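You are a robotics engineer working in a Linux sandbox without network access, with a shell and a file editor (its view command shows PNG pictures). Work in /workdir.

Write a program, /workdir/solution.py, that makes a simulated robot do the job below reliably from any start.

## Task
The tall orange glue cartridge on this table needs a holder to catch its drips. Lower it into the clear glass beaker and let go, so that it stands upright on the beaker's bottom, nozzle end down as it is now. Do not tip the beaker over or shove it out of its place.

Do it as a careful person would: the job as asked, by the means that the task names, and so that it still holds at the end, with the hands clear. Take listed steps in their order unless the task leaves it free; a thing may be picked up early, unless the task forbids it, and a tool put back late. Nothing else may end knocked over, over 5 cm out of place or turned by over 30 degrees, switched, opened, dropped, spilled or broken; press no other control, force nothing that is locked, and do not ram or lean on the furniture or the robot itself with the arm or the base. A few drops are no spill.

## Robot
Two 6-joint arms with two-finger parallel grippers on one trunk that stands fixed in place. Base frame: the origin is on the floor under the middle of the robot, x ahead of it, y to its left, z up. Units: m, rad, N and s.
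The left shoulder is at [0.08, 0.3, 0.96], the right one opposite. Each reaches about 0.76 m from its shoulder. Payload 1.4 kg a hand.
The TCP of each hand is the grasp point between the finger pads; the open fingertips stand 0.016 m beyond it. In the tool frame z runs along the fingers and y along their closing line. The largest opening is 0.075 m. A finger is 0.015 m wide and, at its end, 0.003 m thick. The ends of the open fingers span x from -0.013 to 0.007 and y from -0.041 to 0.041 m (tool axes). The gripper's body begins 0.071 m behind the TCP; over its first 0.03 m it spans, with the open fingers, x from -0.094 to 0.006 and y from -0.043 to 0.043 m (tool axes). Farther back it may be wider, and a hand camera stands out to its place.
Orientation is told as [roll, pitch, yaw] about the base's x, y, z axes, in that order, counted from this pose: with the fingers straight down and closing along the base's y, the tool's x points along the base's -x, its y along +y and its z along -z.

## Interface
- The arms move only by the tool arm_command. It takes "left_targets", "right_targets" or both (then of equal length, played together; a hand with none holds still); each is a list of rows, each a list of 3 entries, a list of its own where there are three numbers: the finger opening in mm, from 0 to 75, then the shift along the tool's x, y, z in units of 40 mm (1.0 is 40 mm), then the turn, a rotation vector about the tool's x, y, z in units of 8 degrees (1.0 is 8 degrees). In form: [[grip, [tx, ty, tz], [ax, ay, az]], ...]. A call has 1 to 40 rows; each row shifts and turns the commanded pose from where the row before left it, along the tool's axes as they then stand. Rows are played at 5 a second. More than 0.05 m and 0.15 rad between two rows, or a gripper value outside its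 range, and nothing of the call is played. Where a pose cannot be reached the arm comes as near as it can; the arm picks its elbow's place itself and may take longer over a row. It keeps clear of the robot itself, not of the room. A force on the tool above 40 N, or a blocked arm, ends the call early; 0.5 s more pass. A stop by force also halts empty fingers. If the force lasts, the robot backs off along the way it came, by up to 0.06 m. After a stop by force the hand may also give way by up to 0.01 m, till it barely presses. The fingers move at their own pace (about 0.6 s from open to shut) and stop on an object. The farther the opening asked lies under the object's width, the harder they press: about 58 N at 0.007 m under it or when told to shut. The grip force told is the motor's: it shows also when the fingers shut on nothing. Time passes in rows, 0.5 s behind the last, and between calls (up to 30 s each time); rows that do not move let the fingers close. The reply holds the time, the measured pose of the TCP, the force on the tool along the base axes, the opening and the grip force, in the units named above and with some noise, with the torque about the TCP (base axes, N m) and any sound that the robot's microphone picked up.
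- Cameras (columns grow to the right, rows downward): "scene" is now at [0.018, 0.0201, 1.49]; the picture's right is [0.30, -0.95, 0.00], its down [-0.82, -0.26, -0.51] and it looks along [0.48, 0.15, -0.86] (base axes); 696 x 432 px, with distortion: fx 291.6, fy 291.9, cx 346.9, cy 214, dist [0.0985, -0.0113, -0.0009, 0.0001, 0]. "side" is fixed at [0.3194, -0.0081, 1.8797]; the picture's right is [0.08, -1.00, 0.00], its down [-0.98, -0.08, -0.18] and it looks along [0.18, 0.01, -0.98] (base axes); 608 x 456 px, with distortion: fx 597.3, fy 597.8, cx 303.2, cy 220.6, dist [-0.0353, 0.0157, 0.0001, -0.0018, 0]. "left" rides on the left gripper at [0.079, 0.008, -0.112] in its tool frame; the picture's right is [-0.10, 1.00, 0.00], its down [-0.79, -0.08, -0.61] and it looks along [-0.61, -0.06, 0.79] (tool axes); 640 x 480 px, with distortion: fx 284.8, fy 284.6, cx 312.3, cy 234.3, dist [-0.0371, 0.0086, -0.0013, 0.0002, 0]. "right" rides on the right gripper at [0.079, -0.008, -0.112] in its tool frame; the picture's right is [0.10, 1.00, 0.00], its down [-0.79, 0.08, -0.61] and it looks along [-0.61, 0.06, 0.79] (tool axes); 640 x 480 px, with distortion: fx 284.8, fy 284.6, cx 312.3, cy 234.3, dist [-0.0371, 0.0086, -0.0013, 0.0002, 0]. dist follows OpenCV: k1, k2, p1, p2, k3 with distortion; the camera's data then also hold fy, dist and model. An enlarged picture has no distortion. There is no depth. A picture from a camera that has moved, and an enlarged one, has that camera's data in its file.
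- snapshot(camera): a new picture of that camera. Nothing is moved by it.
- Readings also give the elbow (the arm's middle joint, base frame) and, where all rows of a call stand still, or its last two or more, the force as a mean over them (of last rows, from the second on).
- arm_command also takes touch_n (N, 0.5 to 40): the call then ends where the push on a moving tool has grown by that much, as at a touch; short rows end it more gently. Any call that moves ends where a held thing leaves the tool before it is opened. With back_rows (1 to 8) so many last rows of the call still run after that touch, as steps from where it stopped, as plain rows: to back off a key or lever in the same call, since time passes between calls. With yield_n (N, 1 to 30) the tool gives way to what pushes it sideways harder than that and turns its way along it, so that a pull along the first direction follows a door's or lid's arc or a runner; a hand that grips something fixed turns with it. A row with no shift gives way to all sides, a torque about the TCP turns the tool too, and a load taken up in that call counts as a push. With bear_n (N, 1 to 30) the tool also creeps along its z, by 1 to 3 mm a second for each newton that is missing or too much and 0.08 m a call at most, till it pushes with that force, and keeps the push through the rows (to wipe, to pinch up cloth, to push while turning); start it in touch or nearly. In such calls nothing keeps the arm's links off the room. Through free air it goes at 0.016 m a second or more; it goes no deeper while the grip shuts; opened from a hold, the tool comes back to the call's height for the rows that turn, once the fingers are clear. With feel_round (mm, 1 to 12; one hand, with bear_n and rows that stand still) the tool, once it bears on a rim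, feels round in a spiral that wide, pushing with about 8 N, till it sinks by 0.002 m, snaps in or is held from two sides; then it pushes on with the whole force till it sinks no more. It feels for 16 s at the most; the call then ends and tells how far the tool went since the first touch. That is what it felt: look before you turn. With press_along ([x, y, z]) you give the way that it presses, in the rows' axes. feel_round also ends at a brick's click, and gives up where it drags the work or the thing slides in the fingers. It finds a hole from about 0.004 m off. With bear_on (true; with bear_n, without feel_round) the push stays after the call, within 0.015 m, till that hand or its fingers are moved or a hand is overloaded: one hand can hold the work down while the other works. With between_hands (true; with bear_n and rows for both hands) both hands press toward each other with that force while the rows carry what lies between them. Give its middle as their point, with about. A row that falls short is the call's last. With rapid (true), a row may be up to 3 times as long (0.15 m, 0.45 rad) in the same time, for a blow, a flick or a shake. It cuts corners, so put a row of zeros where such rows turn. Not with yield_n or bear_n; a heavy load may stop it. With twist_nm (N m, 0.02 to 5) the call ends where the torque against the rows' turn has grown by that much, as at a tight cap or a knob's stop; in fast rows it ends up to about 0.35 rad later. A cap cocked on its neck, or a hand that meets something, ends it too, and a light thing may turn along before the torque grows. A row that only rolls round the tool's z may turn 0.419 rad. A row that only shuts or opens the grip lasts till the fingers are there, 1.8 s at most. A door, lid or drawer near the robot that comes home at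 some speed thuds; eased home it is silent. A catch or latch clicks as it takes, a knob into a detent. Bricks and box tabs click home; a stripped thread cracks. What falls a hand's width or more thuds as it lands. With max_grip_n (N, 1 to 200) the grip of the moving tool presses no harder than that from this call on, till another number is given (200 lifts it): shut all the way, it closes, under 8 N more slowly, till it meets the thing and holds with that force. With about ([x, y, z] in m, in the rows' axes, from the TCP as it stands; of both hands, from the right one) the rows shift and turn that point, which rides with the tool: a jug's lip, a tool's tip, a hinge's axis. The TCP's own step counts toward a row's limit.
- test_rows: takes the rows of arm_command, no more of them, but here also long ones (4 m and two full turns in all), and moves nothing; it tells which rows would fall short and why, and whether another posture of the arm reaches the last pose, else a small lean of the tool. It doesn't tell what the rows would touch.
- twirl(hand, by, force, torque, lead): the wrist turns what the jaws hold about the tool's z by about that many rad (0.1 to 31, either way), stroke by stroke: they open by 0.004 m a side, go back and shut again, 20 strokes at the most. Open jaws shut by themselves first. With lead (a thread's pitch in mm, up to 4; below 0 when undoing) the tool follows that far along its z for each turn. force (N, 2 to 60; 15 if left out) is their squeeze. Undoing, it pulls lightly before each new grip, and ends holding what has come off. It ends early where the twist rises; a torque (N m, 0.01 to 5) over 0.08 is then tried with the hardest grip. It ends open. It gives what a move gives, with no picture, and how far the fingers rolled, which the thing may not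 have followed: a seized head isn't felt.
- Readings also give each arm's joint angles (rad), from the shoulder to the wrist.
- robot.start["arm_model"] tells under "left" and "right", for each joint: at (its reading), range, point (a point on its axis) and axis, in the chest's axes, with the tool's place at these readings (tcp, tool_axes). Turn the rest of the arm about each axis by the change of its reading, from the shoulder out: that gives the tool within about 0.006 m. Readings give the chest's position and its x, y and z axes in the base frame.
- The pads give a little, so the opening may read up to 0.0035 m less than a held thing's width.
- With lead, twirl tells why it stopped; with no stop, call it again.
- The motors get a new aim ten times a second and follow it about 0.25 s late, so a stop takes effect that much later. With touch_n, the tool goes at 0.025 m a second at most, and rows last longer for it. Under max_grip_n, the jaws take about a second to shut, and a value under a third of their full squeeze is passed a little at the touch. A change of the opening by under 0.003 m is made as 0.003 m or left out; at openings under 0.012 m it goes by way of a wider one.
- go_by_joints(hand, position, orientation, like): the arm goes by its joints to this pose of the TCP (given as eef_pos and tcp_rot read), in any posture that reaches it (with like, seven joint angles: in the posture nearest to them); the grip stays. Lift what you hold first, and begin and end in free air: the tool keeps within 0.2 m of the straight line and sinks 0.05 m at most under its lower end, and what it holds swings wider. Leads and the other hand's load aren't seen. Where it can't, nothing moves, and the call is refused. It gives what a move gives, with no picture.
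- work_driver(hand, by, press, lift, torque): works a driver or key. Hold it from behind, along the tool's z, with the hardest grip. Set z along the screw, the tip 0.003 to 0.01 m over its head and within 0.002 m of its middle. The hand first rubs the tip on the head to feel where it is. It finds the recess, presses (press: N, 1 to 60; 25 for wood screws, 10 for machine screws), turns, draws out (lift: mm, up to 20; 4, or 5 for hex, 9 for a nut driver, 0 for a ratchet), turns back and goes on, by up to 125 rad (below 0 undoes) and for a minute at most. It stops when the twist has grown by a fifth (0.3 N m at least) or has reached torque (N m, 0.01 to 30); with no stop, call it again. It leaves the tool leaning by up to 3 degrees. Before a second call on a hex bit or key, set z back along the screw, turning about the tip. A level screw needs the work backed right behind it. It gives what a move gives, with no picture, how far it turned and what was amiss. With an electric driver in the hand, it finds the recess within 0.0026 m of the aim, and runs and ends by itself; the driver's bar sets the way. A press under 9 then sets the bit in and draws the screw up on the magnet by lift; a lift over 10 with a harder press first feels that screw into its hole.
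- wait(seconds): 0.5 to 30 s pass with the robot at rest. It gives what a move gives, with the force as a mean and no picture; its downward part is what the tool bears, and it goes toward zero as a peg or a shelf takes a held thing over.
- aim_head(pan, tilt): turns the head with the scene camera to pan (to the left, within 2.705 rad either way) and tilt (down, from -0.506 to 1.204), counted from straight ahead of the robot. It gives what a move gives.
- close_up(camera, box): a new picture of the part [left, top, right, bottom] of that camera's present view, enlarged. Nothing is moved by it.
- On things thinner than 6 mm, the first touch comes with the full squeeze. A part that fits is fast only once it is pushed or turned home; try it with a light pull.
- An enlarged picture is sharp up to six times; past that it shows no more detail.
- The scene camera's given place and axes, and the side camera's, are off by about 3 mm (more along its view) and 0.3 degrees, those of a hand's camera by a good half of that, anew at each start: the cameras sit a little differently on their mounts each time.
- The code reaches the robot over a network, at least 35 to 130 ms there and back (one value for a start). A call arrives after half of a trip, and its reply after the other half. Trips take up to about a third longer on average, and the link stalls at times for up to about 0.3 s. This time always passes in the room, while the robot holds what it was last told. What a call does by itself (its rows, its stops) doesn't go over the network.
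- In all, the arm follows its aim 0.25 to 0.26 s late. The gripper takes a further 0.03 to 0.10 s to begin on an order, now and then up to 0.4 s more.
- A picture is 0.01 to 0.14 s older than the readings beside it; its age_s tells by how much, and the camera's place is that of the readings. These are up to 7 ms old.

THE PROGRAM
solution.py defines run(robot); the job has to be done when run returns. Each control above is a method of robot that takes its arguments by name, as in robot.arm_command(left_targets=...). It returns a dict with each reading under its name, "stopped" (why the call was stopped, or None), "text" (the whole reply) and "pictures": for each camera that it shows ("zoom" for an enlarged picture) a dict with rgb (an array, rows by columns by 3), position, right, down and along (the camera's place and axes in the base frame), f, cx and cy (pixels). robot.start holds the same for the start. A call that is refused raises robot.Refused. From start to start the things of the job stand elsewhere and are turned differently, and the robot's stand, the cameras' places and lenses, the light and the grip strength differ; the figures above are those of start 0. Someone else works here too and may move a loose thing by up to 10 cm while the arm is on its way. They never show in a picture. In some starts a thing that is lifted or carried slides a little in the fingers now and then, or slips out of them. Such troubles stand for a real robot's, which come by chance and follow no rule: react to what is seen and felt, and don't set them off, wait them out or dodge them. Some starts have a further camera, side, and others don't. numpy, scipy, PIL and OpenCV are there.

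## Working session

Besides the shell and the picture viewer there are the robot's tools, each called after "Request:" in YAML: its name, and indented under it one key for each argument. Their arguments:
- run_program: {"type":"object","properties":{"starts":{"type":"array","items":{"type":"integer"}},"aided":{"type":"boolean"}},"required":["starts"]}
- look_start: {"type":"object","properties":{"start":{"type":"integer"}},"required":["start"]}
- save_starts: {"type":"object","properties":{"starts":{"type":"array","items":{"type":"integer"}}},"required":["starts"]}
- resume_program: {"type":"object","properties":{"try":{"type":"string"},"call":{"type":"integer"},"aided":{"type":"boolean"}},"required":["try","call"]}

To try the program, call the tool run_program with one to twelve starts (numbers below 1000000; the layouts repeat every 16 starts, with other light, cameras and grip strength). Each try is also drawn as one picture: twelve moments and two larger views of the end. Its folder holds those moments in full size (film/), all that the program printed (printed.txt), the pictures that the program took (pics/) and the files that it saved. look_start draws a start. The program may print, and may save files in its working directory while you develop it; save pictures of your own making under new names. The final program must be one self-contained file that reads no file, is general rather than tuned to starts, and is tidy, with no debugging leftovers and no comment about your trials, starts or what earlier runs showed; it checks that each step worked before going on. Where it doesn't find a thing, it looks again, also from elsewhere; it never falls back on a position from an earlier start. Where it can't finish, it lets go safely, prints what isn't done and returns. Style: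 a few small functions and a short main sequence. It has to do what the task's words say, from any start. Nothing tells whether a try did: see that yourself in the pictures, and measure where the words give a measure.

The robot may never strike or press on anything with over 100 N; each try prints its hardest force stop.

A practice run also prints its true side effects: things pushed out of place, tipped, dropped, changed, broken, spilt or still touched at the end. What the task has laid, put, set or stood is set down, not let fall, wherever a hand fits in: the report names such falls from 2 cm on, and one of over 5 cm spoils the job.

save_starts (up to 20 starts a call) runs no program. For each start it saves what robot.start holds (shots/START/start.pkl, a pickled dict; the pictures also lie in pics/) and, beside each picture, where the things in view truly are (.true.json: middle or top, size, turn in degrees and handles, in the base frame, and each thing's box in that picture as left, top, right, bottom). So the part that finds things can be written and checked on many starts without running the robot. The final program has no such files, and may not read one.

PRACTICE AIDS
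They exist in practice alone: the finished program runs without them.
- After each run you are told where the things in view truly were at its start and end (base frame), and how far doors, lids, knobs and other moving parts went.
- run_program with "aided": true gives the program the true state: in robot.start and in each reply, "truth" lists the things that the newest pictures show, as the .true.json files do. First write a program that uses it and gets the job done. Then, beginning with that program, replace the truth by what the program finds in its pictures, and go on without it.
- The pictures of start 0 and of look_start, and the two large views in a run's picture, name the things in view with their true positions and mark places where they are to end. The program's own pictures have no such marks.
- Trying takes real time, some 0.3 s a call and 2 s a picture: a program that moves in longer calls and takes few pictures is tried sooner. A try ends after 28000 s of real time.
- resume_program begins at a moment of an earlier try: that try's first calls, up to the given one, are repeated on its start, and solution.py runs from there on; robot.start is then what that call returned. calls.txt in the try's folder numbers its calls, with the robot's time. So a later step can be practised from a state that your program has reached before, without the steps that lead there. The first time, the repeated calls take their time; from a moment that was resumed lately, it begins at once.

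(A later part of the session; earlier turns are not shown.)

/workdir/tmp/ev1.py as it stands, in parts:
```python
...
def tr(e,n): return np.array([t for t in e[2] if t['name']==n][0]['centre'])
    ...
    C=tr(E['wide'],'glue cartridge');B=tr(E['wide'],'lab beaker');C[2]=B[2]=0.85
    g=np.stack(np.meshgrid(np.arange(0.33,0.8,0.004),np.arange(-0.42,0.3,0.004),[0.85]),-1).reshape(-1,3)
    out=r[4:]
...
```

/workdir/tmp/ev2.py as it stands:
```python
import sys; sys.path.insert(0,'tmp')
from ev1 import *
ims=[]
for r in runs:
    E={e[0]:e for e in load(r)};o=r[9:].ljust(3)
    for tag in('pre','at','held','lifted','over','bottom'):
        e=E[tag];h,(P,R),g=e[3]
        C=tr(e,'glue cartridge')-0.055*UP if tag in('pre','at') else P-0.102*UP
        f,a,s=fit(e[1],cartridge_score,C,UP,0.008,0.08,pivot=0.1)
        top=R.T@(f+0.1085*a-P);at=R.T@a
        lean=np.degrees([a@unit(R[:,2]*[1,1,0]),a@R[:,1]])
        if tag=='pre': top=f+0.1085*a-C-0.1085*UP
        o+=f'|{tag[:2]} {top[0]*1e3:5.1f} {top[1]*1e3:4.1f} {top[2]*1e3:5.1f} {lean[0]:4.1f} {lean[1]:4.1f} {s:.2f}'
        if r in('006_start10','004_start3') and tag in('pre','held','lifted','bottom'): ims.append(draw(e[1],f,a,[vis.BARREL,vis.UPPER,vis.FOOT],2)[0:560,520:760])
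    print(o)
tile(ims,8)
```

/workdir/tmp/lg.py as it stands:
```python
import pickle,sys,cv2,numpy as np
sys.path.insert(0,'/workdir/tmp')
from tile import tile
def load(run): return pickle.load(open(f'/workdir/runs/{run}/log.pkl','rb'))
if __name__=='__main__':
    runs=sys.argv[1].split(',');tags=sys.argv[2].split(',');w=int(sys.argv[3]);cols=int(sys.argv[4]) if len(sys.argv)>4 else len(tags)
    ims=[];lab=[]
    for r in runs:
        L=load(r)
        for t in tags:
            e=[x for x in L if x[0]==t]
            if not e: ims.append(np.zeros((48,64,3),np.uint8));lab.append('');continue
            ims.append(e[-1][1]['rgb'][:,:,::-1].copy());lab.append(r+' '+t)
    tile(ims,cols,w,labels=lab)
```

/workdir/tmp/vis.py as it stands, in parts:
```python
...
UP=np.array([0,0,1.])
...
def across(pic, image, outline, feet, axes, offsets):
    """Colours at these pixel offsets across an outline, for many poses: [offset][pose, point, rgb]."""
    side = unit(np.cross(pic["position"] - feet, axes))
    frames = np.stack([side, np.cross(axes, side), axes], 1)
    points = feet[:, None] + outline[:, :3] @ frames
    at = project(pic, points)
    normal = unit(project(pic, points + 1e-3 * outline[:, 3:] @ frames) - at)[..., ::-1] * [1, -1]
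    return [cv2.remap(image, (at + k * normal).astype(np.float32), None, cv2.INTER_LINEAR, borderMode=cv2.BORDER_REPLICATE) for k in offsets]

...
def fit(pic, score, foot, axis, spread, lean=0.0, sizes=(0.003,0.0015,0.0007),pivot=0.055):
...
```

```bash
cd /workdir; sed -i 's/\[\.\.\., ::-1\] \* \[1, -1\]/[..., ::-1] * [-1, 1]/' tmp/vis.py; sed -i 's/0.33,0.8,0.004),np.arange(-0.42,0.3,0.004)/0.33,0.8,0.003),np.arange(-0.42,0.3,0.003)/' tmp/ev1.py; python3 tmp/ev1.py; python3 tmp/ev2.py
```

```text
start0 | cart d   3 s 0.96 2nd 0.56 fit [-2.9  3.2 -0.2] tilt 0.7 s 0.95 0.5s | beaker d   6 s 0.54 2nd 0.11 fit [-6.2  1.8  1.6] tilt 0.0 s 0.80 0.4s
start1 | cart d   5 s 1.09 2nd 0.59 fit [ 0.1  1.1 -7.3] tilt 0.2 s 1.08 0.5s | beaker d   8 s 0.17 2nd 0.11 fit [-0.4  1.5 -4.9] tilt 0.0 s 0.74 0.4s
start14 | cart d   4 s 1.26 2nd 0.69 fit [-0.7  3.1 -2.8] tilt 0.3 s 1.17 0.5s | beaker d   3 s 0.61 2nd 0.14 fit [-2.9  2.2  0.9] tilt 0.0 s 0.80 0.4s
start3 | cart d   2 s 0.93 2nd 0.49 fit [-0.7 -0.4 -2.1] tilt 0.3 s 1.16 0.5s | beaker d   4 s 0.58 2nd 0.12 fit [-1.9 -1.5 -1.7] tilt 0.0 s 0.79 0.4s
start10 | cart d   2 s 0.87 2nd 0.48 fit [ 3.6  0.8 -5. ] tilt 0.4 s 0.90 0.5s | beaker d   2 s 0.54 2nd 0.12 fit [-3.7 -1.9  3.3] tilt 0.0 s 0.88 0.4s
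start11 | cart d   8 s 1.19 2nd 0.59 fit [ 3.1 -7.1  0.8] tilt 0.7 s 1.24 0.5s | beaker d   7 s 0.55 2nd 0.12 fit [ 2.6 -5.5  3.3] tilt 0.0 s 0.70 0.4s
start12 | cart d   3 s 0.87 2nd 0.51 fit [ 4.1  4.4 -5.4] tilt 0.0 s 0.99 0.4s | beaker d   5 s 0.39 2nd 0.12 fit [-3.1  4.6  2. ] tilt 0.0 s 0.62 0.4s
start13 | cart d   4 s 0.92 2nd 0.50 fit [ 2.8  3.  -2.2] tilt 0.2 s 1.16 0.5s | beaker d   5 s 0.52 2nd 0.13 fit [ 2.2  3.9 -3. ] tilt 0.0 s 0.82 0.4s
start15 | cart d   5 s 0.94 2nd 0.55 fit [-1.3 -3.5 -3.6] tilt 0.4 s 1.17 0.5s | beaker d   4 s 0.44 2nd 0.10 fit [-0.4 -1.2 -4. ] tilt 0.0 s 0.76 0.4s
start2 | cart d   3 s 0.98 2nd 0.59 fit [-2.3  0.8 -3.1] tilt 0.2 s 1.17 0.5s | beaker d   9 s 0.49 2nd 0.12 fit [-2.6  1.5 -6.5] tilt 0.0 s 0.83 0.4s
start4 | cart d   4 s 0.92 2nd 0.49 fit [ 3.5  1.8 -1. ] tilt 0.4 s 1.13 0.5s | beaker d   4 s 0.51 2nd 0.10 fit [ 2.   3.  -2.4] tilt 0.0 s 0.79 0.4s
start5 | cart d   7 s 1.05 2nd 0.57 fit [-7.  -1.5 -1.2] tilt 0.1 s 1.20 0.5s | beaker d   7 s 0.36 2nd 0.10 fit [-7. -3. -1.] tilt 0.0 s 0.69 0.4s
start6 | cart d   4 s 0.94 2nd 0.55 fit [-3.4 -2.8 -2.1] tilt 0.2 s 1.14 0.5s | beaker d   6 s 0.43 2nd 0.11 fit [-1.5 -1.7 -3.3] tilt 0.0 s 0.83 0.4s
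start7 | cart d   3 s 1.12 2nd 0.61 fit [-4.3 -0.6 -0.3] tilt 0.4 s 0.93 0.5s | beaker d   5 s 0.58 2nd 0.16 fit [-1.5  1.1 -3.4] tilt 0.0 s 0.82 0.5s
start8 | cart d   4 s 0.97 2nd 0.57 fit [-0.6  0.8  3.5] tilt 0.7 s 1.11 0.5s | beaker d   3 s 0.31 2nd 0.09 fit [-6.3  0.4  7.7] tilt 0.0 s 0.71 0.4s
start9 | cart d   6 s 0.97 2nd 0.52 fit [ 6.1 -3.1 -1.6] tilt 0.4 s 1.12 0.5s | beaker d   5 s 0.49 2nd 0.11 fit [ 5.5 -2.7  1.2] tilt 0.0 s 0.74 0.4s
0  |pr  -5.7 -1.3   7.4 -2.0  1.0 0.83|at -11.1 -2.6 -10.1 -2.2  2.1 0.92|he  -6.1 -0.1  -9.7 -1.6  2.3 0.91|li  -7.3 -0.8  -6.8  1.7 -0.0 0.91|ov  -7.5 -0.0  -7.2  0.5  0.4 0.93|bo  -5.7  0.1  -8.6 -2.0  0.6 0.82
1  |pr   5.8 18.0  -0.0 -8.2 -0.7 0.58|at -22.5  6.6 -11.3 -5.5 -2.7 0.90|he -23.4 -1.8 -11.6 -5.8 -1.0 0.85|li -24.0 -1.3 -10.6 -2.2 -0.4 0.81|ov -23.3 -1.2 -11.4 -3.1 -0.3 0.87|bo -23.3 -1.3 -11.4 -4.3 -0.6 0.73
14 |pr  -0.3 -3.5   5.6 -2.3  1.1 0.85|at  -9.1 -1.5  -5.9 -3.0  1.0 0.92|he  -9.1  0.2  -5.7 -3.0  1.9 0.97|li  -8.0  0.4  -3.6 -4.0  2.2 0.85|ov -10.6  0.4  -1.7 -0.8  1.6 0.93|bo  -8.8  0.3  -5.1 -3.4  1.6 0.79
3  |pr  -5.9  1.7   3.9 -1.9 -0.8 0.86|at  -4.9  0.1 -10.0 -1.5 -2.0 0.94|he  -5.8 -0.7  -8.8 -1.0 -2.3 0.98|li  10.7 -0.0   1.7 -2.2  0.4 0.89|ov  10.7  0.5   1.4 -2.3  0.8 0.87|bo  10.1  0.6   2.0 -4.6  0.9 0.78
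10 |pr  -5.9  2.1  15.9 -3.7 -0.5 0.69|at -13.8  6.5  -8.5 -3.2 -1.6 0.67|he -13.7 -0.1  -8.4 -3.0 -1.0 0.73|li -14.2 -1.0  -8.7 -2.0 -1.1 0.92|ov -14.2  0.1  -8.0 -2.2 -1.0 0.89|bo -14.1  0.1  -8.1 -4.2 -0.9 0.84
11 |pr -17.0  7.6  23.0 -7.8  0.1 0.90|at -15.8 12.5 -17.8 -5.6  0.3 0.94|he -17.4  1.7 -19.0 -5.4  0.3 0.94|li -17.1  2.5 -19.7 -5.8  0.9 0.84|ov -17.0  1.7 -19.5 -5.9  0.3 0.88|bo -16.4  1.7 -19.7 -6.8  0.2 0.78
12 |pr   1.1 11.4  12.9 -1.9 -1.7 0.85|at -14.8  5.3  -6.2 -4.0 -2.0 0.82|he -13.9 -2.7  -3.7 -2.4 -1.8 0.89|li -13.6 -3.8  -5.2 -2.4 -2.1 0.95|ov -13.4 -2.3  -4.1 -2.0 -1.5 1.05|bo -14.1 -1.8  -4.5 -2.4 -1.3 0.89
13 |pr   2.7  3.5   2.1  0.1 -0.2 0.67|at  -4.8 -0.2  -3.2 -1.2 -0.9 0.74|he  -6.3  0.2  -0.3  0.1 -1.7 0.76|li  -5.5  0.3  -1.8 -1.0 -1.6 0.90|ov  -5.8  0.6  -0.4  0.7 -1.4 0.89|bo  -4.9  0.3  -3.2 -1.2 -1.4 0.82
15 |pr   5.2  7.9   1.3  2.3 -1.9 0.78|at  -6.2 -0.0  -1.9 -0.4 -2.1 0.80|he  -3.9  0.2  -2.0 -0.7 -1.7 0.81|li  -3.7  0.1  -2.9 -1.7 -1.8 0.87|ov  -4.2  0.5  -1.4  0.0 -1.5 0.90|bo  -3.1  0.3  -4.1 -1.7 -1.1 0.78
2  |pr   6.7  3.3   1.0  2.2  2.3 0.65|at  -5.6 -4.7  -3.4 -0.2  1.9 0.74|he  -5.3 -3.3  -5.4 -0.8  1.1 0.78|li  -5.4 -2.7  -4.5 -1.5  1.4 0.84|ov  -6.1 -2.4  -3.0  0.9  1.9 0.90|bo  -4.8 -3.1  -6.0 -1.9  1.3 0.79
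4  |pr   7.7 -3.6  -8.1  2.8  1.6 0.74|at   3.8 -9.3   1.4 -2.0  1.4 0.81|he   5.3 -2.3  -0.1 -2.1  4.0 0.80|li   5.1 -2.0   0.4 -2.5  4.2 0.80|ov   5.5 -1.6   0.5 -2.0  4.1 0.92|bo   5.1 -1.9   0.7 -2.2  3.9 0.80
5  |pr  -4.0  5.7  15.8 -2.2 -0.7 0.86|at -12.2  7.6 -12.6 -3.1 -0.9 0.93|he -12.4 -0.9 -12.8 -3.2 -2.2 0.99|li -12.0 -0.7 -12.9 -2.3 -2.1 0.98|ov -12.2 -1.0 -12.4 -2.8 -2.1 0.94|bo -12.8 -0.8 -12.0 -4.4 -1.8 0.84
6  |pr   1.8  8.3  15.7 -3.4  2.0 0.90|at -17.7  5.0  -5.9 -3.4  2.0 0.92|he -14.8  0.1  -4.1 -2.5 -0.5 0.99|li -14.2 -0.7  -4.9 -1.9 -0.6 1.03|ov -15.8 -0.7  -2.1 -0.4 -0.5 1.02|bo -13.4 -1.2  -6.3 -3.1 -0.6 0.91
7  |pr  -2.0  1.4   6.7 -1.5 -4.3 0.81|at  -7.8 -0.8  -6.0 -1.8 -4.1 0.91|he -11.7  0.2  -3.5 -0.2 -3.0 0.94|li  -8.9  1.1  -8.6 -3.4 -1.0 0.82|ov -10.8  0.8  -5.2 -1.4 -1.9 0.95|bo -11.0  0.9  -4.3 -1.3 -1.7 0.82
8  |pr  -7.7  3.5  19.8 -4.3 -0.4 0.83|at -17.9  8.0 -14.1 -3.2 -0.4 0.83|he -16.3 -1.3 -16.7 -4.6 -0.6 0.87|li -16.8 -1.2 -15.0 -2.3 -0.4 0.87|ov -17.3 -1.7 -14.8 -2.7 -0.5 0.86|bo -16.4 -1.4 -17.1 -5.4 -0.3 0.78
9  |pr   0.3  2.4   0.6  0.8  0.5 0.83|at  -2.5 -2.1  -4.1 -1.7 -0.1 0.84|he   0.1  0.4  -8.1 -3.9  1.6 0.78|li  -1.2  1.4  -6.0 -2.2  2.2 0.82|ov  -1.7  1.3  -3.8 -1.1  2.3 0.91|bo  -1.8  1.0  -3.9 -1.2  1.9 0.81
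```

```bash
cd /workdir; cat > tmp/ev3.py <<'E'
import sys; sys.path.insert(0,'tmp')
from ev1 import *
for r in runs:
    E={e[0]:e for e in load(r)};o=r[9:].ljust(3)
    e=E['hover'];C=tr(e,'glue cartridge');B=tr(e,'lab beaker');B[2]=0.85
    b,_,sb=fit(e[1],beaker_score,B+[0.004,-0.003,0],UP,[.005,.005,0],0,sizes=(0.003,0.0015,0.001))
    f,a,s=fit(e[1],cartridge_score,C-0.055*UP+[-.006,.008,0],UP,[.01,.01,0.0],0.06,pivot=0.0)
    tilt=[t for t in e[2] if t['name']=='glue cartridge'][0]['tilt']
    o+=f' hover mid err {((f+0.055*a-b)-(C-B))[:2]*1e3} tilt {np.degrees(np.arccos(a[2])):.1f} true {tilt} s {s:.2f} sb {sb:.2f}'
    for tag in('widehigh','widelift','end'):
        e=E[tag];C=tr(e,'glue cartridge')-0.055*UP;B=tr(e,'lab beaker');B[2]=0.85
        f,a,s=fit(e[1],cartridge_score,C,UP,[.005,.005,0],0.0 if tag!='end' else 0.1)
        b,_,sb=fit(e[1],beaker_score,B,UP,[.005,.005,0],0,sizes=(0.003,0.0015,0.001))
        o+=f' | {tag} {s:.2f} {sb:.2f}'
    print(o,f'{np.degrees(np.arccos(a[2])):.1f}')
E
python3 tmp/ev3.py
```

```text
0   hover mid err [0.541 0.335] tilt 3.7 true 2 s 0.88 sb 0.83 | widehigh 0.88 0.78 | widelift 0.61 0.79 | end 1.02 0.78 0.8
1   hover mid err [-1.063  2.388] tilt 5.7 true 3 s 0.51 sb 0.61 | widehigh 0.88 0.08 | widelift 0.55 0.39 | end 0.00 0.01 0.4
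14  hover mid err [-4.063  0.764] tilt 2.3 true 0 s 0.78 sb 0.74 | widehigh 1.18 0.82 | widelift 0.68 0.84 | end 0.04 0.01 1.2
3   hover mid err [2.163 2.133] tilt 2.0 true 2 s 0.99 sb 0.73 | widehigh 0.91 0.10 | widelift 0.59 0.54 | end 1.02 0.67 0.2
10  hover mid err [-4.21   1.478] tilt 6.8 true 1 s 0.69 sb 0.78 | widehigh 0.79 0.63 | widelift 0.57 0.63 | end 0.80 0.73 0.7
11  hover mid err [-2.395  0.183] tilt 2.0 true 1 s 0.69 sb 0.68 | widehigh 1.07 0.71 | widelift 0.40 0.71 | end 1.04 0.71 0.4
12  hover mid err [-0.023 -2.378] tilt 1.5 true 1 s 0.60 sb 0.68 | widehigh 0.73 0.01 | widelift 0.57 0.03 | end 0.98 0.65 0.4
13  hover mid err [-0.416 -0.852] tilt 1.5 true 1 s 0.79 sb 0.66 | widehigh 0.82 0.02 | widelift 0.70 0.32 | end 1.06 0.65 0.5
15  hover mid err [ 0.449 -0.197] tilt 0.5 true 0 s 1.04 sb 0.66 | widehigh 0.84 -0.02 | widelift 0.68 -0.01 | end 1.04 0.63 0.6
2   hover mid err [ 1.577 -1.158] tilt 0.2 true 1 s 0.96 sb 0.75 | widehigh 0.95 0.33 | widelift 0.69 0.52 | end 1.07 0.72 0.4
4   hover mid err [-1.895 -1.055] tilt 7.6 true 3 s 0.82 sb 0.80 | widehigh 0.82 0.00 | widelift 0.52 0.44 | end 1.02 0.79 0.1
5   hover mid err [-0.42   1.528] tilt 1.5 true 2 s 0.81 sb 0.65 | widehigh 1.00 0.20 | widelift 0.69 -0.00 | end 1.05 0.63 0.4
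6   hover mid err [-3.74  -0.483] tilt 2.9 true 3 s 0.71 sb 0.73 | widehigh 0.86 0.44 | widelift 0.65 0.57 | end 1.02 0.74 0.2
7   hover mid err [0.793 1.869] tilt 4.8 true 2 s 0.62 sb 0.73 | widehigh 1.00 0.84 | widelift 0.45 0.83 | end 0.86 0.69 0.7
8   hover mid err [-6.15  3.34] tilt 8.1 true 0 s 0.64 sb 0.63 | widehigh 0.91 0.12 | widelift 0.62 0.44 | end 1.00 0.64 0.3
9   hover mid err [-1.483  1.505] tilt 1.8 true 1 s 0.98 sb 0.71 | widehigh 0.87 0.03 | widelift 0.56 0.08 | end 1.00 0.69 0.5
```

```bash
cd /workdir; ls; ls tmp runs; cat tmp/vis.py; echo ------; cat tmp/aided2.py
```

```text
pics
runs
shots
solution.py
start0
tmp
runs:
002_start4
003_start4
004_start0
004_start1
004_start14
004_start3
005_start0
005_start1
005_start14
005_start21
005_start3
006_start10
006_start11
006_start12
006_start13
006_start15
006_start2
006_start4
006_start5
006_start6
006_start7
006_start8
006_start9

tmp:
a.png
aided1.py
aided2.py
b.png
cols.py
ev1.py
ev2.py
ev3.py
fric.py
lg.py
m_scene0.png
m_scene1.png
m_side0.png
m_side1.png
mont.py
prof.py
sg.py
tile.py
tune.py
vis.py
import numpy as np, cv2
UP=np.array([0,0,1.])
LENGTH, BARREL_R, FLANGE_R = 0.110, 0.0135, 0.016
ORANGE=(0.029,0.0805)
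RIM_H, RIM_R = 0.094, 0.0345

def unit(v):
    return v/np.maximum(np.linalg.norm(v,axis=-1,keepdims=True),1e-9)

def project(pic, points):
    """Pixels (column, row) of base-frame points."""
    d = points - pic["position"]
    depth = np.maximum(d @ pic["along"], 1e-3)
    x, y = d @ pic["right"] / depth, d @ pic["down"] / depth
    k1, k2, p1, p2, _ = pic.get("dist", np.zeros(5))
    r2 = np.minimum(x * x + y * y, 4.0)
    gain = 1 + r2 * (k1 + r2 * k2)
    return np.stack([pic["cx"] + pic["f"] * (x * gain + 2 * p1 * x * y + p2 * (r2 + 2 * x * x)),
                     pic["cy"] + pic.get("fy", pic["f"]) * (y * gain + 2 * p2 * x * y + p1 * (r2 + 2 * y * y))], -1)

def arc(radius, height, start, end, count):
    a = np.radians(np.linspace(start, end, count))
    s, c = np.sin(a), np.cos(a)
    return np.c_[radius * s, radius * c, height + 0 * a, np.sign(end - start) * np.c_[c, -s, 0 * a]]

def flanks(low, high, count):
    return np.array([[s * BARREL_R, 0, h, 0, 0, s] for s in (-1, 1) for h in np.linspace(low, high, count)])

def build():
    global BARREL,UPPER,FOOT,RIM
    BARREL = np.vstack([flanks(ORANGE[0]+0.004, ORANGE[1]-0.003, 8), arc(BARREL_R, ORANGE[0], -60, 60, 8), arc(BARREL_R, ORANGE[1], 60, -60, 8)])
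    UPPER = np.vstack([flanks(0.084, 0.104, 5), arc(0.0158, 0.1097, 15, 345, 12), arc(0.012, 0.1097, 15, 345, 12)])
    FOOT = arc(0.015, 0.0018, -130, 130, 14)
    RIM = arc(RIM_R, RIM_H, 0, 351, 40)
build()

def across(pic, image, outline, feet, axes, offsets):
    """Colours at these pixel offsets across an outline, for many poses: [offset][pose, point, rgb]."""
    side = unit(np.cross(pic["position"] - feet, axes))
    frames = np.stack([side, np.cross(axes, side), axes], 1)
    points = feet[:, None] + outline[:, :3] @ frames
    at = project(pic, points)
    normal = unit(project(pic, points + 1e-3 * outline[:, 3:] @ frames) - at)[..., ::-1] * [-1, 1]
    return [cv2.remap(image, (at + k * normal).astype(np.float32), None, cv2.INTER_LINEAR, borderMode=cv2.BORDER_REPLICATE) for k in offsets]

def contrast(c, i, j):
    return (c[..., i] - c[..., j]) / (c[..., i] + c[..., j] + 10)

def orange(c):
    return np.clip(np.minimum(contrast(c, 0, 2) / 0.55, contrast(c, 0, 1) / 0.22), 0, 1)

def edge(a, b):
    d = np.linalg.norm((a - b) / (a + b + 30), axis=-1)
    return d / (d + 0.15)

def cartridge_score(pic, image, feet, axes, width):
    inner, outer = across(pic, image, BARREL, feet, axes, (width, -width))
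    barrel = (orange(inner) - orange(outer) + edge(inner, outer)).mean(1)
    upper = edge(*across(pic, image, UPPER, feet, axes, (width, -width))).mean(1)
    ring = [contrast(c, 2, 0) for c in across(pic, image, FOOT, feet, axes, (0, 2.5*width, -2.5*width))]
    foot = np.clip(ring[0] - np.maximum(ring[1], ring[2]), -0.1, 0.4).mean(1)
    return 0.5*barrel + 0.5*upper + foot

def beaker_score(pic, image, feet, axes, width):
    line, a, b = [c.max(-1) for c in across(pic, image, RIM, feet, axes, (0, 2.5*width, -2.5*width))]
    dark = np.clip(1 - line / (np.minimum(a, b) + 1), -0.1, 0.5)
    return 2*dark.mean(1)

def soften(pic, at, size):
    width = max(0.7, size * pic["f"] / np.linalg.norm(at - pic["position"]))
    return cv2.GaussianBlur(pic["rgb"].astype(np.float32), (0, 0), 0.6*width), width

def fit(pic, score, foot, axis, spread, lean=0.0, sizes=(0.003,0.0015,0.0007),pivot=0.055):
    rng = np.random.default_rng(0)
    scale = np.r_[np.broadcast_to(spread,3), lean, lean]
    u = unit(np.cross(axis, pic["position"] - foot)); turns = np.array([u, np.cross(axis, u)])
    def poses(x):
        axes = unit(axis + x[:, 3:] * scale[3:] @ turns)
        return foot + x[:, :3] * scale[:3] + pivot * (axis - axes), axes
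    mean, cov = np.zeros(5), np.eye(5)
    for size in sizes:
        image, width = soften(pic, foot, size)
        for step in range(8):
            x = rng.multivariate_normal(mean, cov, 1500 if size == sizes[0] and step<2 else 300)
            value = score(pic, image, *poses(x), width) - 0.005 * (x * x).sum(1)
            best = x[np.argsort(-value)[:25]]
            cov = 0.3*cov+0.7*np.cov((best).T)+0.7*np.outer(best.mean(0)-mean,best.mean(0)-mean)*0.5 + 1e-5*np.eye(5)
            mean = best.mean(0)
        cov = 3*cov
    feet, axes = poses(mean[None])
    return feet[0], axes[0], score(pic, image, feet, axes, width)[0]

def scan(pic, score, feet, axes, size=0.002):
    image, width = soften(pic, feet.mean(0), size)
    return np.concatenate([score(pic, image, feet[i:i+5000], axes[i:i+5000], width) for i in range(0, len(feet), 5000)])

def draw(pic,foot,axis,outlines,k=1):
    im=cv2.resize(pic['rgb'][:,:,::-1],None,fx=k,fy=k,interpolation=cv2.INTER_CUBIC)
    side = unit(np.cross(pic["position"] - foot, axis));fr=np.array([side,np.cross(axis,side),axis])
    for o in outlines:
        for q in project(pic,foot+o[:,:3]@fr): cv2.circle(im,tuple(((q+0.5)*k-0.5).round().astype(int)),1,(0,255,0),-1)
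    return im
------
import numpy as np, cv2, pickle
from scipy.spatial.transform import Rotation as Rot
UP=np.array([0,0,1.])
R0=np.diag([-1.,1,-1])
BASE={'left':np.array([0.06,0.3,0.96]),'right':np.array([0.06,-0.3,0.96])}
TABLE=0.85
def unit(v): return v/np.linalg.norm(v,axis=-1,keepdims=True)
def pose(r,h):
    return np.array(r[h+'_eef_pos']), Rot.from_euler('xyz',r[h+'_tcp_rot']).as_matrix()@R0
def ori(az,t):
    return Rot.from_euler('xyz',[0,-t,az]).as_matrix()@R0
def bearing(h,p): return np.arctan2(p[1]-BASE[h][1],p[0]-BASE[h][0])
def spare(h,p,R):
    w=p-R@[0.043,0,0.1666]-BASE[h]
    out=unit(w*[1,1,0]); u=unit(np.array([R[:,2]@out,R[2,2]]))
    r,z=np.array([w@out-0.02,w[2]])-0.074*u
    d=np.hypot(r,z)
    fore=np.arctan2(r,z)+np.arccos(np.clip((d*d+0.252**2-0.264**2)/(2*d*0.252),-1,1))
    pitch=np.arctan2(u[0],u[1])%(2*np.pi)-fore-0.24
    return min(0.516-d,d-0.12,(1.536-abs(pitch))*0.2)
HAND=np.array([[0.079,0,-0.112,0.022],[0.04,0,-0.12,0.01]]+[[0.002,s*y,z,0.006] for s in(-1,1) for y,z in((0.04,0.012),(0.045,-0.015),(0.055,-0.04),(0.07,-0.071),(0.03,-0.08))])
def clearance(p,R,discs):
    pts=p+HAND[:,:3]@R.T; best=1
    for c,r,top in discs:
        side=np.linalg.norm(pts[:,:2]-c[:2],axis=1)-r
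        best=min(best,(np.maximum(side,1.5*(pts[:,2]-top))-HAND[:,3]).min())
    return min(best,(pts[:,2]-TABLE-HAND[:,3]).min())
def raised(h,p,R,z):
    q=np.array([p[0],p[1],z]); back=unit((BASE[h]-p)*[1,1,0])
    for k in range(12):
        if spare(h,q,R)>0.015: break
        q=q+0.01*back
    return q
def pregrasp(g,R): return g+0.035*UP-0.035*unit(R[:,2]*[1,1,0])
def plan(C,B,others):
    best=[]
    for h in BASE:
        for t in np.radians(np.arange(50,86,5)):
            sc=[]
            for P,kind in((C,0),(B,1)):
                o=[]
                for off in np.radians(np.arange(-40,41,5)):
                    R=ori(bearing(h,P)+off,t); g=np.array([P[0],P[1],TABLE+0.102])
                    if kind==0:
                        sp=min(spare(h,g,R),spare(h,pregrasp(g,R),R))
                        d=others+[(B,0.038,TABLE+0.095)]
                        cl=min(clearance(g,R,d),clearance(pregrasp(g,R),R,d))
                    else:
                        sp=spare(h,g+0.125*UP,R); cl=clearance(g,R,others)
                    o.append((min(sp,0.04)+min(cl,0.04)-0.01*abs(off)-5*max(0,0.012-sp)-5*max(0,0.012-cl),off,sp,cl))
                sc.append(max(o))
            best.append((sc[0][0]+sc[1][0]-0.02*abs(t-1.05)+(0.004 if h=='right' else 0),h,t,sc))
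    return max(best)
class Arm:
    def __init__(s,robot,h):
        s.robot=robot;s.h=h;s.r=robot.start;s.grip=75
    def pose(s): return pose(s.r,s.h)
    def send(s,rows,**k):
        s.r=s.robot.arm_command(**{s.h+'_targets':rows},**k)
        h=s.h
        FULL.append(s.r['text'])
        if s.r['stopped']: print('  t',s.r['time'],s.r[h+'_eef_pos'],s.r[h+'_tcp_rot'],'F',s.r[h+'_force'],'gap',s.r[h+'_finger_gap'],s.r[h+'_finger_force'],s.r['stopped'],[ (k,v) for k,v in s.r.items() if 'reach' in k or 'sound' in k or 'hear' in k])
    def move(s,p,R,step=0.025,**k):
        p0,Ra=s.pose()
        rv=Rot.from_matrix(Ra.T@R).as_rotvec()
        n=int(min(40,max(1,np.ceil(np.linalg.norm(p-p0)/step),np.ceil(np.linalg.norm(rv)/0.1))))
        rows=[]
        for i in range(n):
            Ri=Ra@Rot.from_rotvec(rv*i/n).as_matrix()
            rows.append([s.grip,list(Ri.T@(p-p0)/n/0.04),list(rv/n/np.radians(8))])
        s.send(rows,**k)
    def go(s,p,R,step=0.025,tol=0.003):
        pass
        for i in range(4):
            s.move(p,R,step)
            if np.linalg.norm(s.pose()[0]-p)<tol or s.r['stopped']: break
    def hold(s,g,n=1,**k):
        s.grip=g
        s.send([[g,[0,0,0],[0,0,0]]]*n,**k)
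FULL=[];LOG=[];T={}
def note(tag,r,arm=None):
    for t in r['truth']: T[t['name']]=t
    p=list(r['pictures'].values())[0]
    LOG.append((tag,p,r['truth'],None if arm is None else (arm.h,arm.pose(),arm.grip)))
    if tag in ('pre','held','lifted','over','bottom','end','lost'): print(tag,arm.r['time'],arm.pose()[0],arm.r[arm.h+'_finger_gap'],[(t['centre'],t.get('tilt')) for t in r['truth'] if t['name'][:3] in('glu',)])
    return p
def zoom(robot,p,c,size,tag,arm=None):
    d=np.array(c)-p['position']
    u=p['cx']+p['f']*(d@p['right'])/(d@p['along']); v=p['cy']+p['f']*(d@p['down'])/(d@p['along'])
    h=size*p['f']/(d@p['along'])/2; w=h*1.6
    return note(tag,robot.close_up(camera='scene', box=[int(max(0,u-w)),int(max(0,v-h)),int(min(696,u+w)),int(min(432,v+h))]),arm)
def get(n): return np.array(T[n]['centre'])
def run(robot):
    try: main(robot)
    finally: pickle.dump(LOG,open('log.pkl','wb'));pickle.dump(FULL,open('full.pkl','wb'))
def main(robot):
    for t in robot.start['truth']: T[t['name']]=t
    arms={h:Arm(robot,h) for h in BASE}
    for h,a in arms.items():
        p,R=a.pose(); s=np.sign(BASE[h][1])
        a.move(np.array([p[0]-0.02,p[1],1.0]),ori(0,0.3),0.04)
        a.move(np.array([0.36,s*0.46,1.10]),ori(s*0.5,1.05),0.04)
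    robot.aim_head(pan=-0.05,tilt=0.87)
    sc=note('scene',robot.snapshot(camera='scene'))
    zoom(robot,sc,[0.53,-0.03,0.9],0.5,'wide')
    for attempt in range(3):
        C,B=get('glue cartridge'),get('lab beaker')
        zoom(robot,sc,C,0.17,'cart');zoom(robot,sc,B,0.17,'beaker')
        K=get('shipping carton');ya=np.radians(T['shipping carton']['yaw'])
        others=[(K+Rot.from_euler('z',ya).apply([x,y,0]),0.01,0.95) for x in np.linspace(-.09,.09,10) for y in np.linspace(-.065,.065,8)]
        _,h,t,s=plan(C,B,others); print('plan',h,np.degrees(t),np.round(s,3).tolist())
        a=arms[h]
        g=np.array([C[0],C[1],0.955]);R=ori(bearing(h,C)+s[0][1],t)
        pre=pregrasp(g,R)
        a.go(raised(h,pre,R,1.07),R,tol=0.02)
        note('high',robot.snapshot(camera=h),a);zoom(robot,sc,[0.53,-0.03,0.9],0.5,'widehigh',a)
        if np.linalg.norm(get('glue cartridge')-C)>0.005: print('MOVED');continue
        a.go(pre,R,tol=0.005)
        note('pre',robot.snapshot(camera=h),a)
        if np.linalg.norm(get('glue cartridge')-C)>0.005: print('MOVED');a.go(raised(h,pre,R,1.07),R,tol=0.02);continue
        break
    a.go(g,R,0.012,0.002)
    note('at',robot.snapshot(camera=h),a)
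    a.hold(0,max_grip_n=30)
    note('held',robot.snapshot(camera=h),a);zoom(robot,sc,g-0.07*UP,0.17,'heldscene',a)
    a.go(g+0.02*UP,R,0.01,0.015)
    a.go(raised(h,g,R,1.08),R,0.015,0.01)
    note('lifted',robot.snapshot(camera=h),a);zoom(robot,sc,[0.53,-0.03,0.9],0.5,'widelift',a)
    if a.r[h+'_finger_gap']<0.02: print('LOST');return
    for i in range(3):
        B=get('lab beaker')
        R=ori(bearing(h,B)+s[1][1],t);o=np.array([B[0],B[1],1.072])
        a.go(o,R,0.015)
        note('over',robot.snapshot(camera=h),a);zoom(robot,sc,B+0.05*UP,0.2,'hover',a)
        if a.r[h+'_finger_gap']<0.02: print('LOST');zoom(robot,sc,[0.53,-0.03,0.9],0.5,'lost',a);return
        if np.linalg.norm(get('lab beaker')-B)<0.005: break
        print('MOVED beaker')
    o[:2]+=(B-get('glue cartridge'))[:2]
    for z in(1.035,1.0,0.97):
        o[2]=z;a.go(o,R,0.008,0.012);zoom(robot,sc,B+0.03*UP,0.2,'down',a)
    note('in',robot.snapshot(camera=h),a)
    short=0
    for i in range(12):
        p,R1=a.pose()
        a.move(np.array([o[0],o[1],p[2]-0.003]),R1,0.005)
        short=max(0,short+0.002-(p[2]-a.pose()[0][2]))
        if short>0.003: break
    note('bottom',robot.snapshot(camera=h),a);zoom(robot,sc,B,0.2,'bottomscene',a)
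    a.hold(43)
    p,R1=a.pose()
    a.move(raised(h,pregrasp(p,R1),R1,1.05),R1,0.01)
    s=np.sign(BASE[h][1])
    a.move(np.array([0.36,s*0.46,1.10]),ori(s*0.5,1.05),0.04)
    zoom(robot,sc,B,0.2,'end',a)
```

```bash
cd /workdir; cat tmp/lg.py; echo -----; cat tmp/ev1.py; echo -----; cat tmp/ev2.py; echo -----; cat tmp/ev3.py; echo ----; cat tmp/tile.py; nproc
```

```text
import pickle,sys,cv2,numpy as np
sys.path.insert(0,'/workdir/tmp')
from tile import tile
def load(run): return pickle.load(open(f'/workdir/runs/{run}/log.pkl','rb'))
if __name__=='__main__':
    runs=sys.argv[1].split(',');tags=sys.argv[2].split(',');w=int(sys.argv[3]);cols=int(sys.argv[4]) if len(sys.argv)>4 else len(tags)
    ims=[];lab=[]
    for r in runs:
        L=load(r)
        for t in tags:
            e=[x for x in L if x[0]==t]
            if not e: ims.append(np.zeros((48,64,3),np.uint8));lab.append('');continue
            ims.append(e[-1][1]['rgb'][:,:,::-1].copy());lab.append(r+' '+t)
    tile(ims,cols,w,labels=lab)
-----
import sys,glob,os,time; sys.path.insert(0,'tmp')
from lg import *
import vis; from vis import *
np.set_printoptions(linewidth=200,suppress=True,precision=3)
runs=[os.path.basename(r) for r in sorted(glob.glob('runs/004_*')+glob.glob('runs/006_*'))]
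def tr(e,n): return np.array([t for t in e[2] if t['name']==n][0]['centre'])
if __name__=='__main__':
  ims=[]
  for r in runs:
    L=load(r);E={e[0]:e for e in L[::-1]}
    C=tr(E['wide'],'glue cartridge');B=tr(E['wide'],'lab beaker');C[2]=B[2]=0.85
    g=np.stack(np.meshgrid(np.arange(0.33,0.8,0.003),np.arange(-0.42,0.3,0.003),[0.85]),-1).reshape(-1,3)
    out=r[4:]
    for sc,P,tag in((cartridge_score,C,'cart'),(beaker_score,B,'beaker')):
        t=time.time()
        v=scan(E['wide'][1],sc,g,np.tile(UP,(len(g),1)));i=v.argmax();far=np.linalg.norm(g-P,axis=1)>0.03
        f,a,s=fit(E[tag][1],sc,g[i],UP,[.006,.006,.01],0.05 if tag=='cart' else 0)
        out+=f' | {tag} d {np.linalg.norm(g[i]-P)*1000:3.0f} s {v[i]:.2f} 2nd {v[far].max():.2f} fit {((f-P)*1000).round(1)} tilt {np.degrees(np.arccos(a[2])):.1f} s {s:.2f} {time.time()-t:.1f}s'
        if r in('004_start1','006_start7'):
            ims.append(draw(E[tag][1],f,a,[vis.BARREL,vis.UPPER,vis.FOOT] if tag=='cart' else [vis.RIM],2)[100:780,450:950])
    print(out)
  tile(ims,4)
-----
import sys; sys.path.insert(0,'tmp')
from ev1 import *
ims=[]
for r in runs:
    E={e[0]:e for e in load(r)};o=r[9:].ljust(3)
    for tag in('pre','at','held','lifted','over','bottom'):
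        e=E[tag];h,(P,R),g=e[3]
        C=tr(e,'glue cartridge')-0.055*UP if tag in('pre','at') else P-0.102*UP
        f,a,s=fit(e[1],cartridge_score,C,UP,0.008,0.08,pivot=0.1)
        top=R.T@(f+0.1085*a-P);at=R.T@a
        lean=np.degrees([a@unit(R[:,2]*[1,1,0]),a@R[:,1]])
        if tag=='pre': top=f+0.1085*a-C-0.1085*UP
        o+=f'|{tag[:2]} {top[0]*1e3:5.1f} {top[1]*1e3:4.1f} {top[2]*1e3:5.1f} {lean[0]:4.1f} {lean[1]:4.1f} {s:.2f}'
        if r in('006_start10','004_start3') and tag in('pre','held','lifted','bottom'): ims.append(draw(e[1],f,a,[vis.BARREL,vis.UPPER,vis.FOOT],2)[0:560,520:760])
    print(o)
tile(ims,8)
-----
import sys; sys.path.insert(0,'tmp')
from ev1 import *
for r in runs:
    E={e[0]:e for e in load(r)};o=r[9:].ljust(3)
    e=E['hover'];C=tr(e,'glue cartridge');B=tr(e,'lab beaker');B[2]=0.85
    b,_,sb=fit(e[1],beaker_score,B+[0.004,-0.003,0],UP,[.005,.005,0],0,sizes=(0.003,0.0015,0.001))
    f,a,s=fit(e[1],cartridge_score,C-0.055*UP+[-.006,.008,0],UP,[.01,.01,0.0],0.06,pivot=0.0)
    tilt=[t for t in e[2] if t['name']=='glue cartridge'][0]['tilt']
    o+=f' hover mid err {((f+0.055*a-b)-(C-B))[:2]*1e3} tilt {np.degrees(np.arccos(a[2])):.1f} true {tilt} s {s:.2f} sb {sb:.2f}'
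    for tag in('widehigh','widelift','end'):
        e=E[tag];C=tr(e,'glue cartridge')-0.055*UP;B=tr(e,'lab beaker');B[2]=0.85
        f,a,s=fit(e[1],cartridge_score,C,UP,[.005,.005,0],0.0 if tag!='end' else 0.1)
        b,_,sb=fit(e[1],beaker_score,B,UP,[.005,.005,0],0,sizes=(0.003,0.0015,0.001))
        o+=f' | {tag} {s:.2f} {sb:.2f}'
    print(o,f'{np.degrees(np.arccos(a[2])):.1f}')
----
import cv2,sys,numpy as np
def tile(ims,cols,w=None,out='tmp/a.png',labels=None):
    if w: ims=[cv2.resize(i,(w,int(w*i.shape[0]/i.shape[1])),interpolation=cv2.INTER_AREA if w<i.shape[1] else cv2.INTER_CUBIC) for i in ims]
    H=max(i.shape[0] for i in ims);W=max(i.shape[1] for i in ims)
    rows=(len(ims)+cols-1)//cols
    c=np.zeros((H*rows,W*cols,3),np.uint8)
    for k,i in enumerate(ims):
        y,x=k//cols*H,k%cols*W
        c[y:y+i.shape[0],x:x+i.shape[1]]=i
        if labels: cv2.putText(c,str(labels[k]),(x+4,y+16),0,0.5,(0,0,255),1)
    cv2.imwrite(out,c)
if __name__=='__main__':
    fs=sys.argv[3:]
    tile([cv2.imread(f) for f in fs],int(sys.argv[1]),int(sys.argv[2]),labels=[f.replace('runs/','').replace('/pics','').replace('.png','') for f in fs])
2
```

```bash
cd /workdir; python3 tmp/lg.py 004_start1,006_start7,006_start10 scene,pre,lifted,hover 480 4; cat runs/006_start7/calls.txt | cut -c1-150 | head -70; python3 - <<'E'
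import pickle
L=pickle.load(open('runs/006_start7/log.pkl','rb'))
p=L[0][1]; print({k:(v.shape if hasattr(v,'shape') and v.ndim>1 else v) for k,v in p.items()})
p=L[1][1]; print({k:(v.shape if hasattr(v,'shape') and v.ndim>1 else v) for k,v in p.items()})
print(L[0][2])
E
```

```text
1 1.2 s arm_command
2 3.7 s arm_command
3 4.9 s arm_command
4 7.6 s arm_command
5 8.7 s aim_head
6 8.7 s snapshot
7 8.8 s close_up
8 8.8 s close_up
9 8.9 s close_up
10 14.7 s arm_command
11 14.7 s snapshot
12 14.8 s close_up
13 16.3 s arm_command
14 17.1 s arm_command
15 17.9 s arm_command
16 17.9 s snapshot
17 19.5 s arm_command
18 20.5 s arm_command
19 21.2 s arm_command
20 21.3 s snapshot
21 23.9 s arm_command
22 23.9 s snapshot
23 24.0 s close_up
24 25.1 s arm_command
25 27.5 s arm_command
26 27.6 s snapshot
27 27.6 s close_up
28 31.2 s arm_command
29 31.9 s arm_command
30 32.0 s snapshot
31 32.1 s close_up
32 33.6 s arm_command
33 33.7 s close_up
34 35.3 s arm_command
35 35.3 s close_up
36 36.7 s arm_command
37 36.7 s close_up
38 36.8 s snapshot
39 37.6 s arm_command
40 38.3 s arm_command
41 39.1 s arm_command
42 39.9 s arm_command
43 40.6 s arm_command
44 41.4 s arm_command
45 42.1 s arm_command
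46 42.2 s snapshot
47 42.3 s close_up
48 43.2 s arm_command
49 46.0 s arm_command
50 48.8 s arm_command
51 48.8 s close_up
{'position': array([ 0.031 , -0.004 ,  1.5022]), 'right': array([-0.0519, -0.9987,  0.    ]), 'down': array([-0.7637,  0.0397, -0.6444]), 'along': array([ 0.6435, -0.0334, -0.7647]), 'f': 329.9, 'cx': 346.9, 'cy': 214.0, 'fy': 330.2, 'dist': array([ 0.0985, -0.0113, -0.0009,  0.0001,  0.    ]), 'model': 'radial', 'age_s': 0.048, 'rgb': (432, 696, 3)}
{'position': array([ 0.031 , -0.0039,  1.5022]), 'right': array([-0.0518, -0.9987,  0.    ]), 'down': array([-0.7637,  0.0396, -0.6444]), 'along': array([ 0.6435, -0.0334, -0.7647]), 'f': 689.4, 'cx': 348.7, 'cy': 212.8, 'age_s': 0.041, 'rgb': (434, 696, 3)}
[{'name': 'glue cartridge', 'centre': [0.594, 0.081, 0.905], 'size': [0.032, 0.032, 0.11], 'yaw': -140.0, 'tilt': 0, 'foot_top_z': [0.85, 0.96]}, {'name': 'lab beaker', 'centre': [0.4, -0.087, 0.897], 'size': [0.075, 0.071, 0.095], 'yaw': 112.0, 'tilt': 0, 'foot_top_z': [0.85, 0.945]}, {'name': 'shipping carton', 'centre': [0.51, 0.3, 0.9], 'size': [0.2, 0.15, 0.1], 'yaw': -84.0, 'tilt': 0, 'foot_top_z': [0.85, 0.95]}, {'name': 'component reel', 'centre': [0.489, 0.704, 0.858], 'size': [0.178, 0.178, 0.016], 'yaw': -91.0, 'tilt': 0, 'foot_top_z': [0.85, 0.866]}, {'name': 'marker pen', 'centre': [0.707, 0.55, 0.859], 'size': [0.135, 0.02, 0.018], 'yaw': -60.0, 'tilt': 0, 'foot_top_z': [0.85, 0.868]}]
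```

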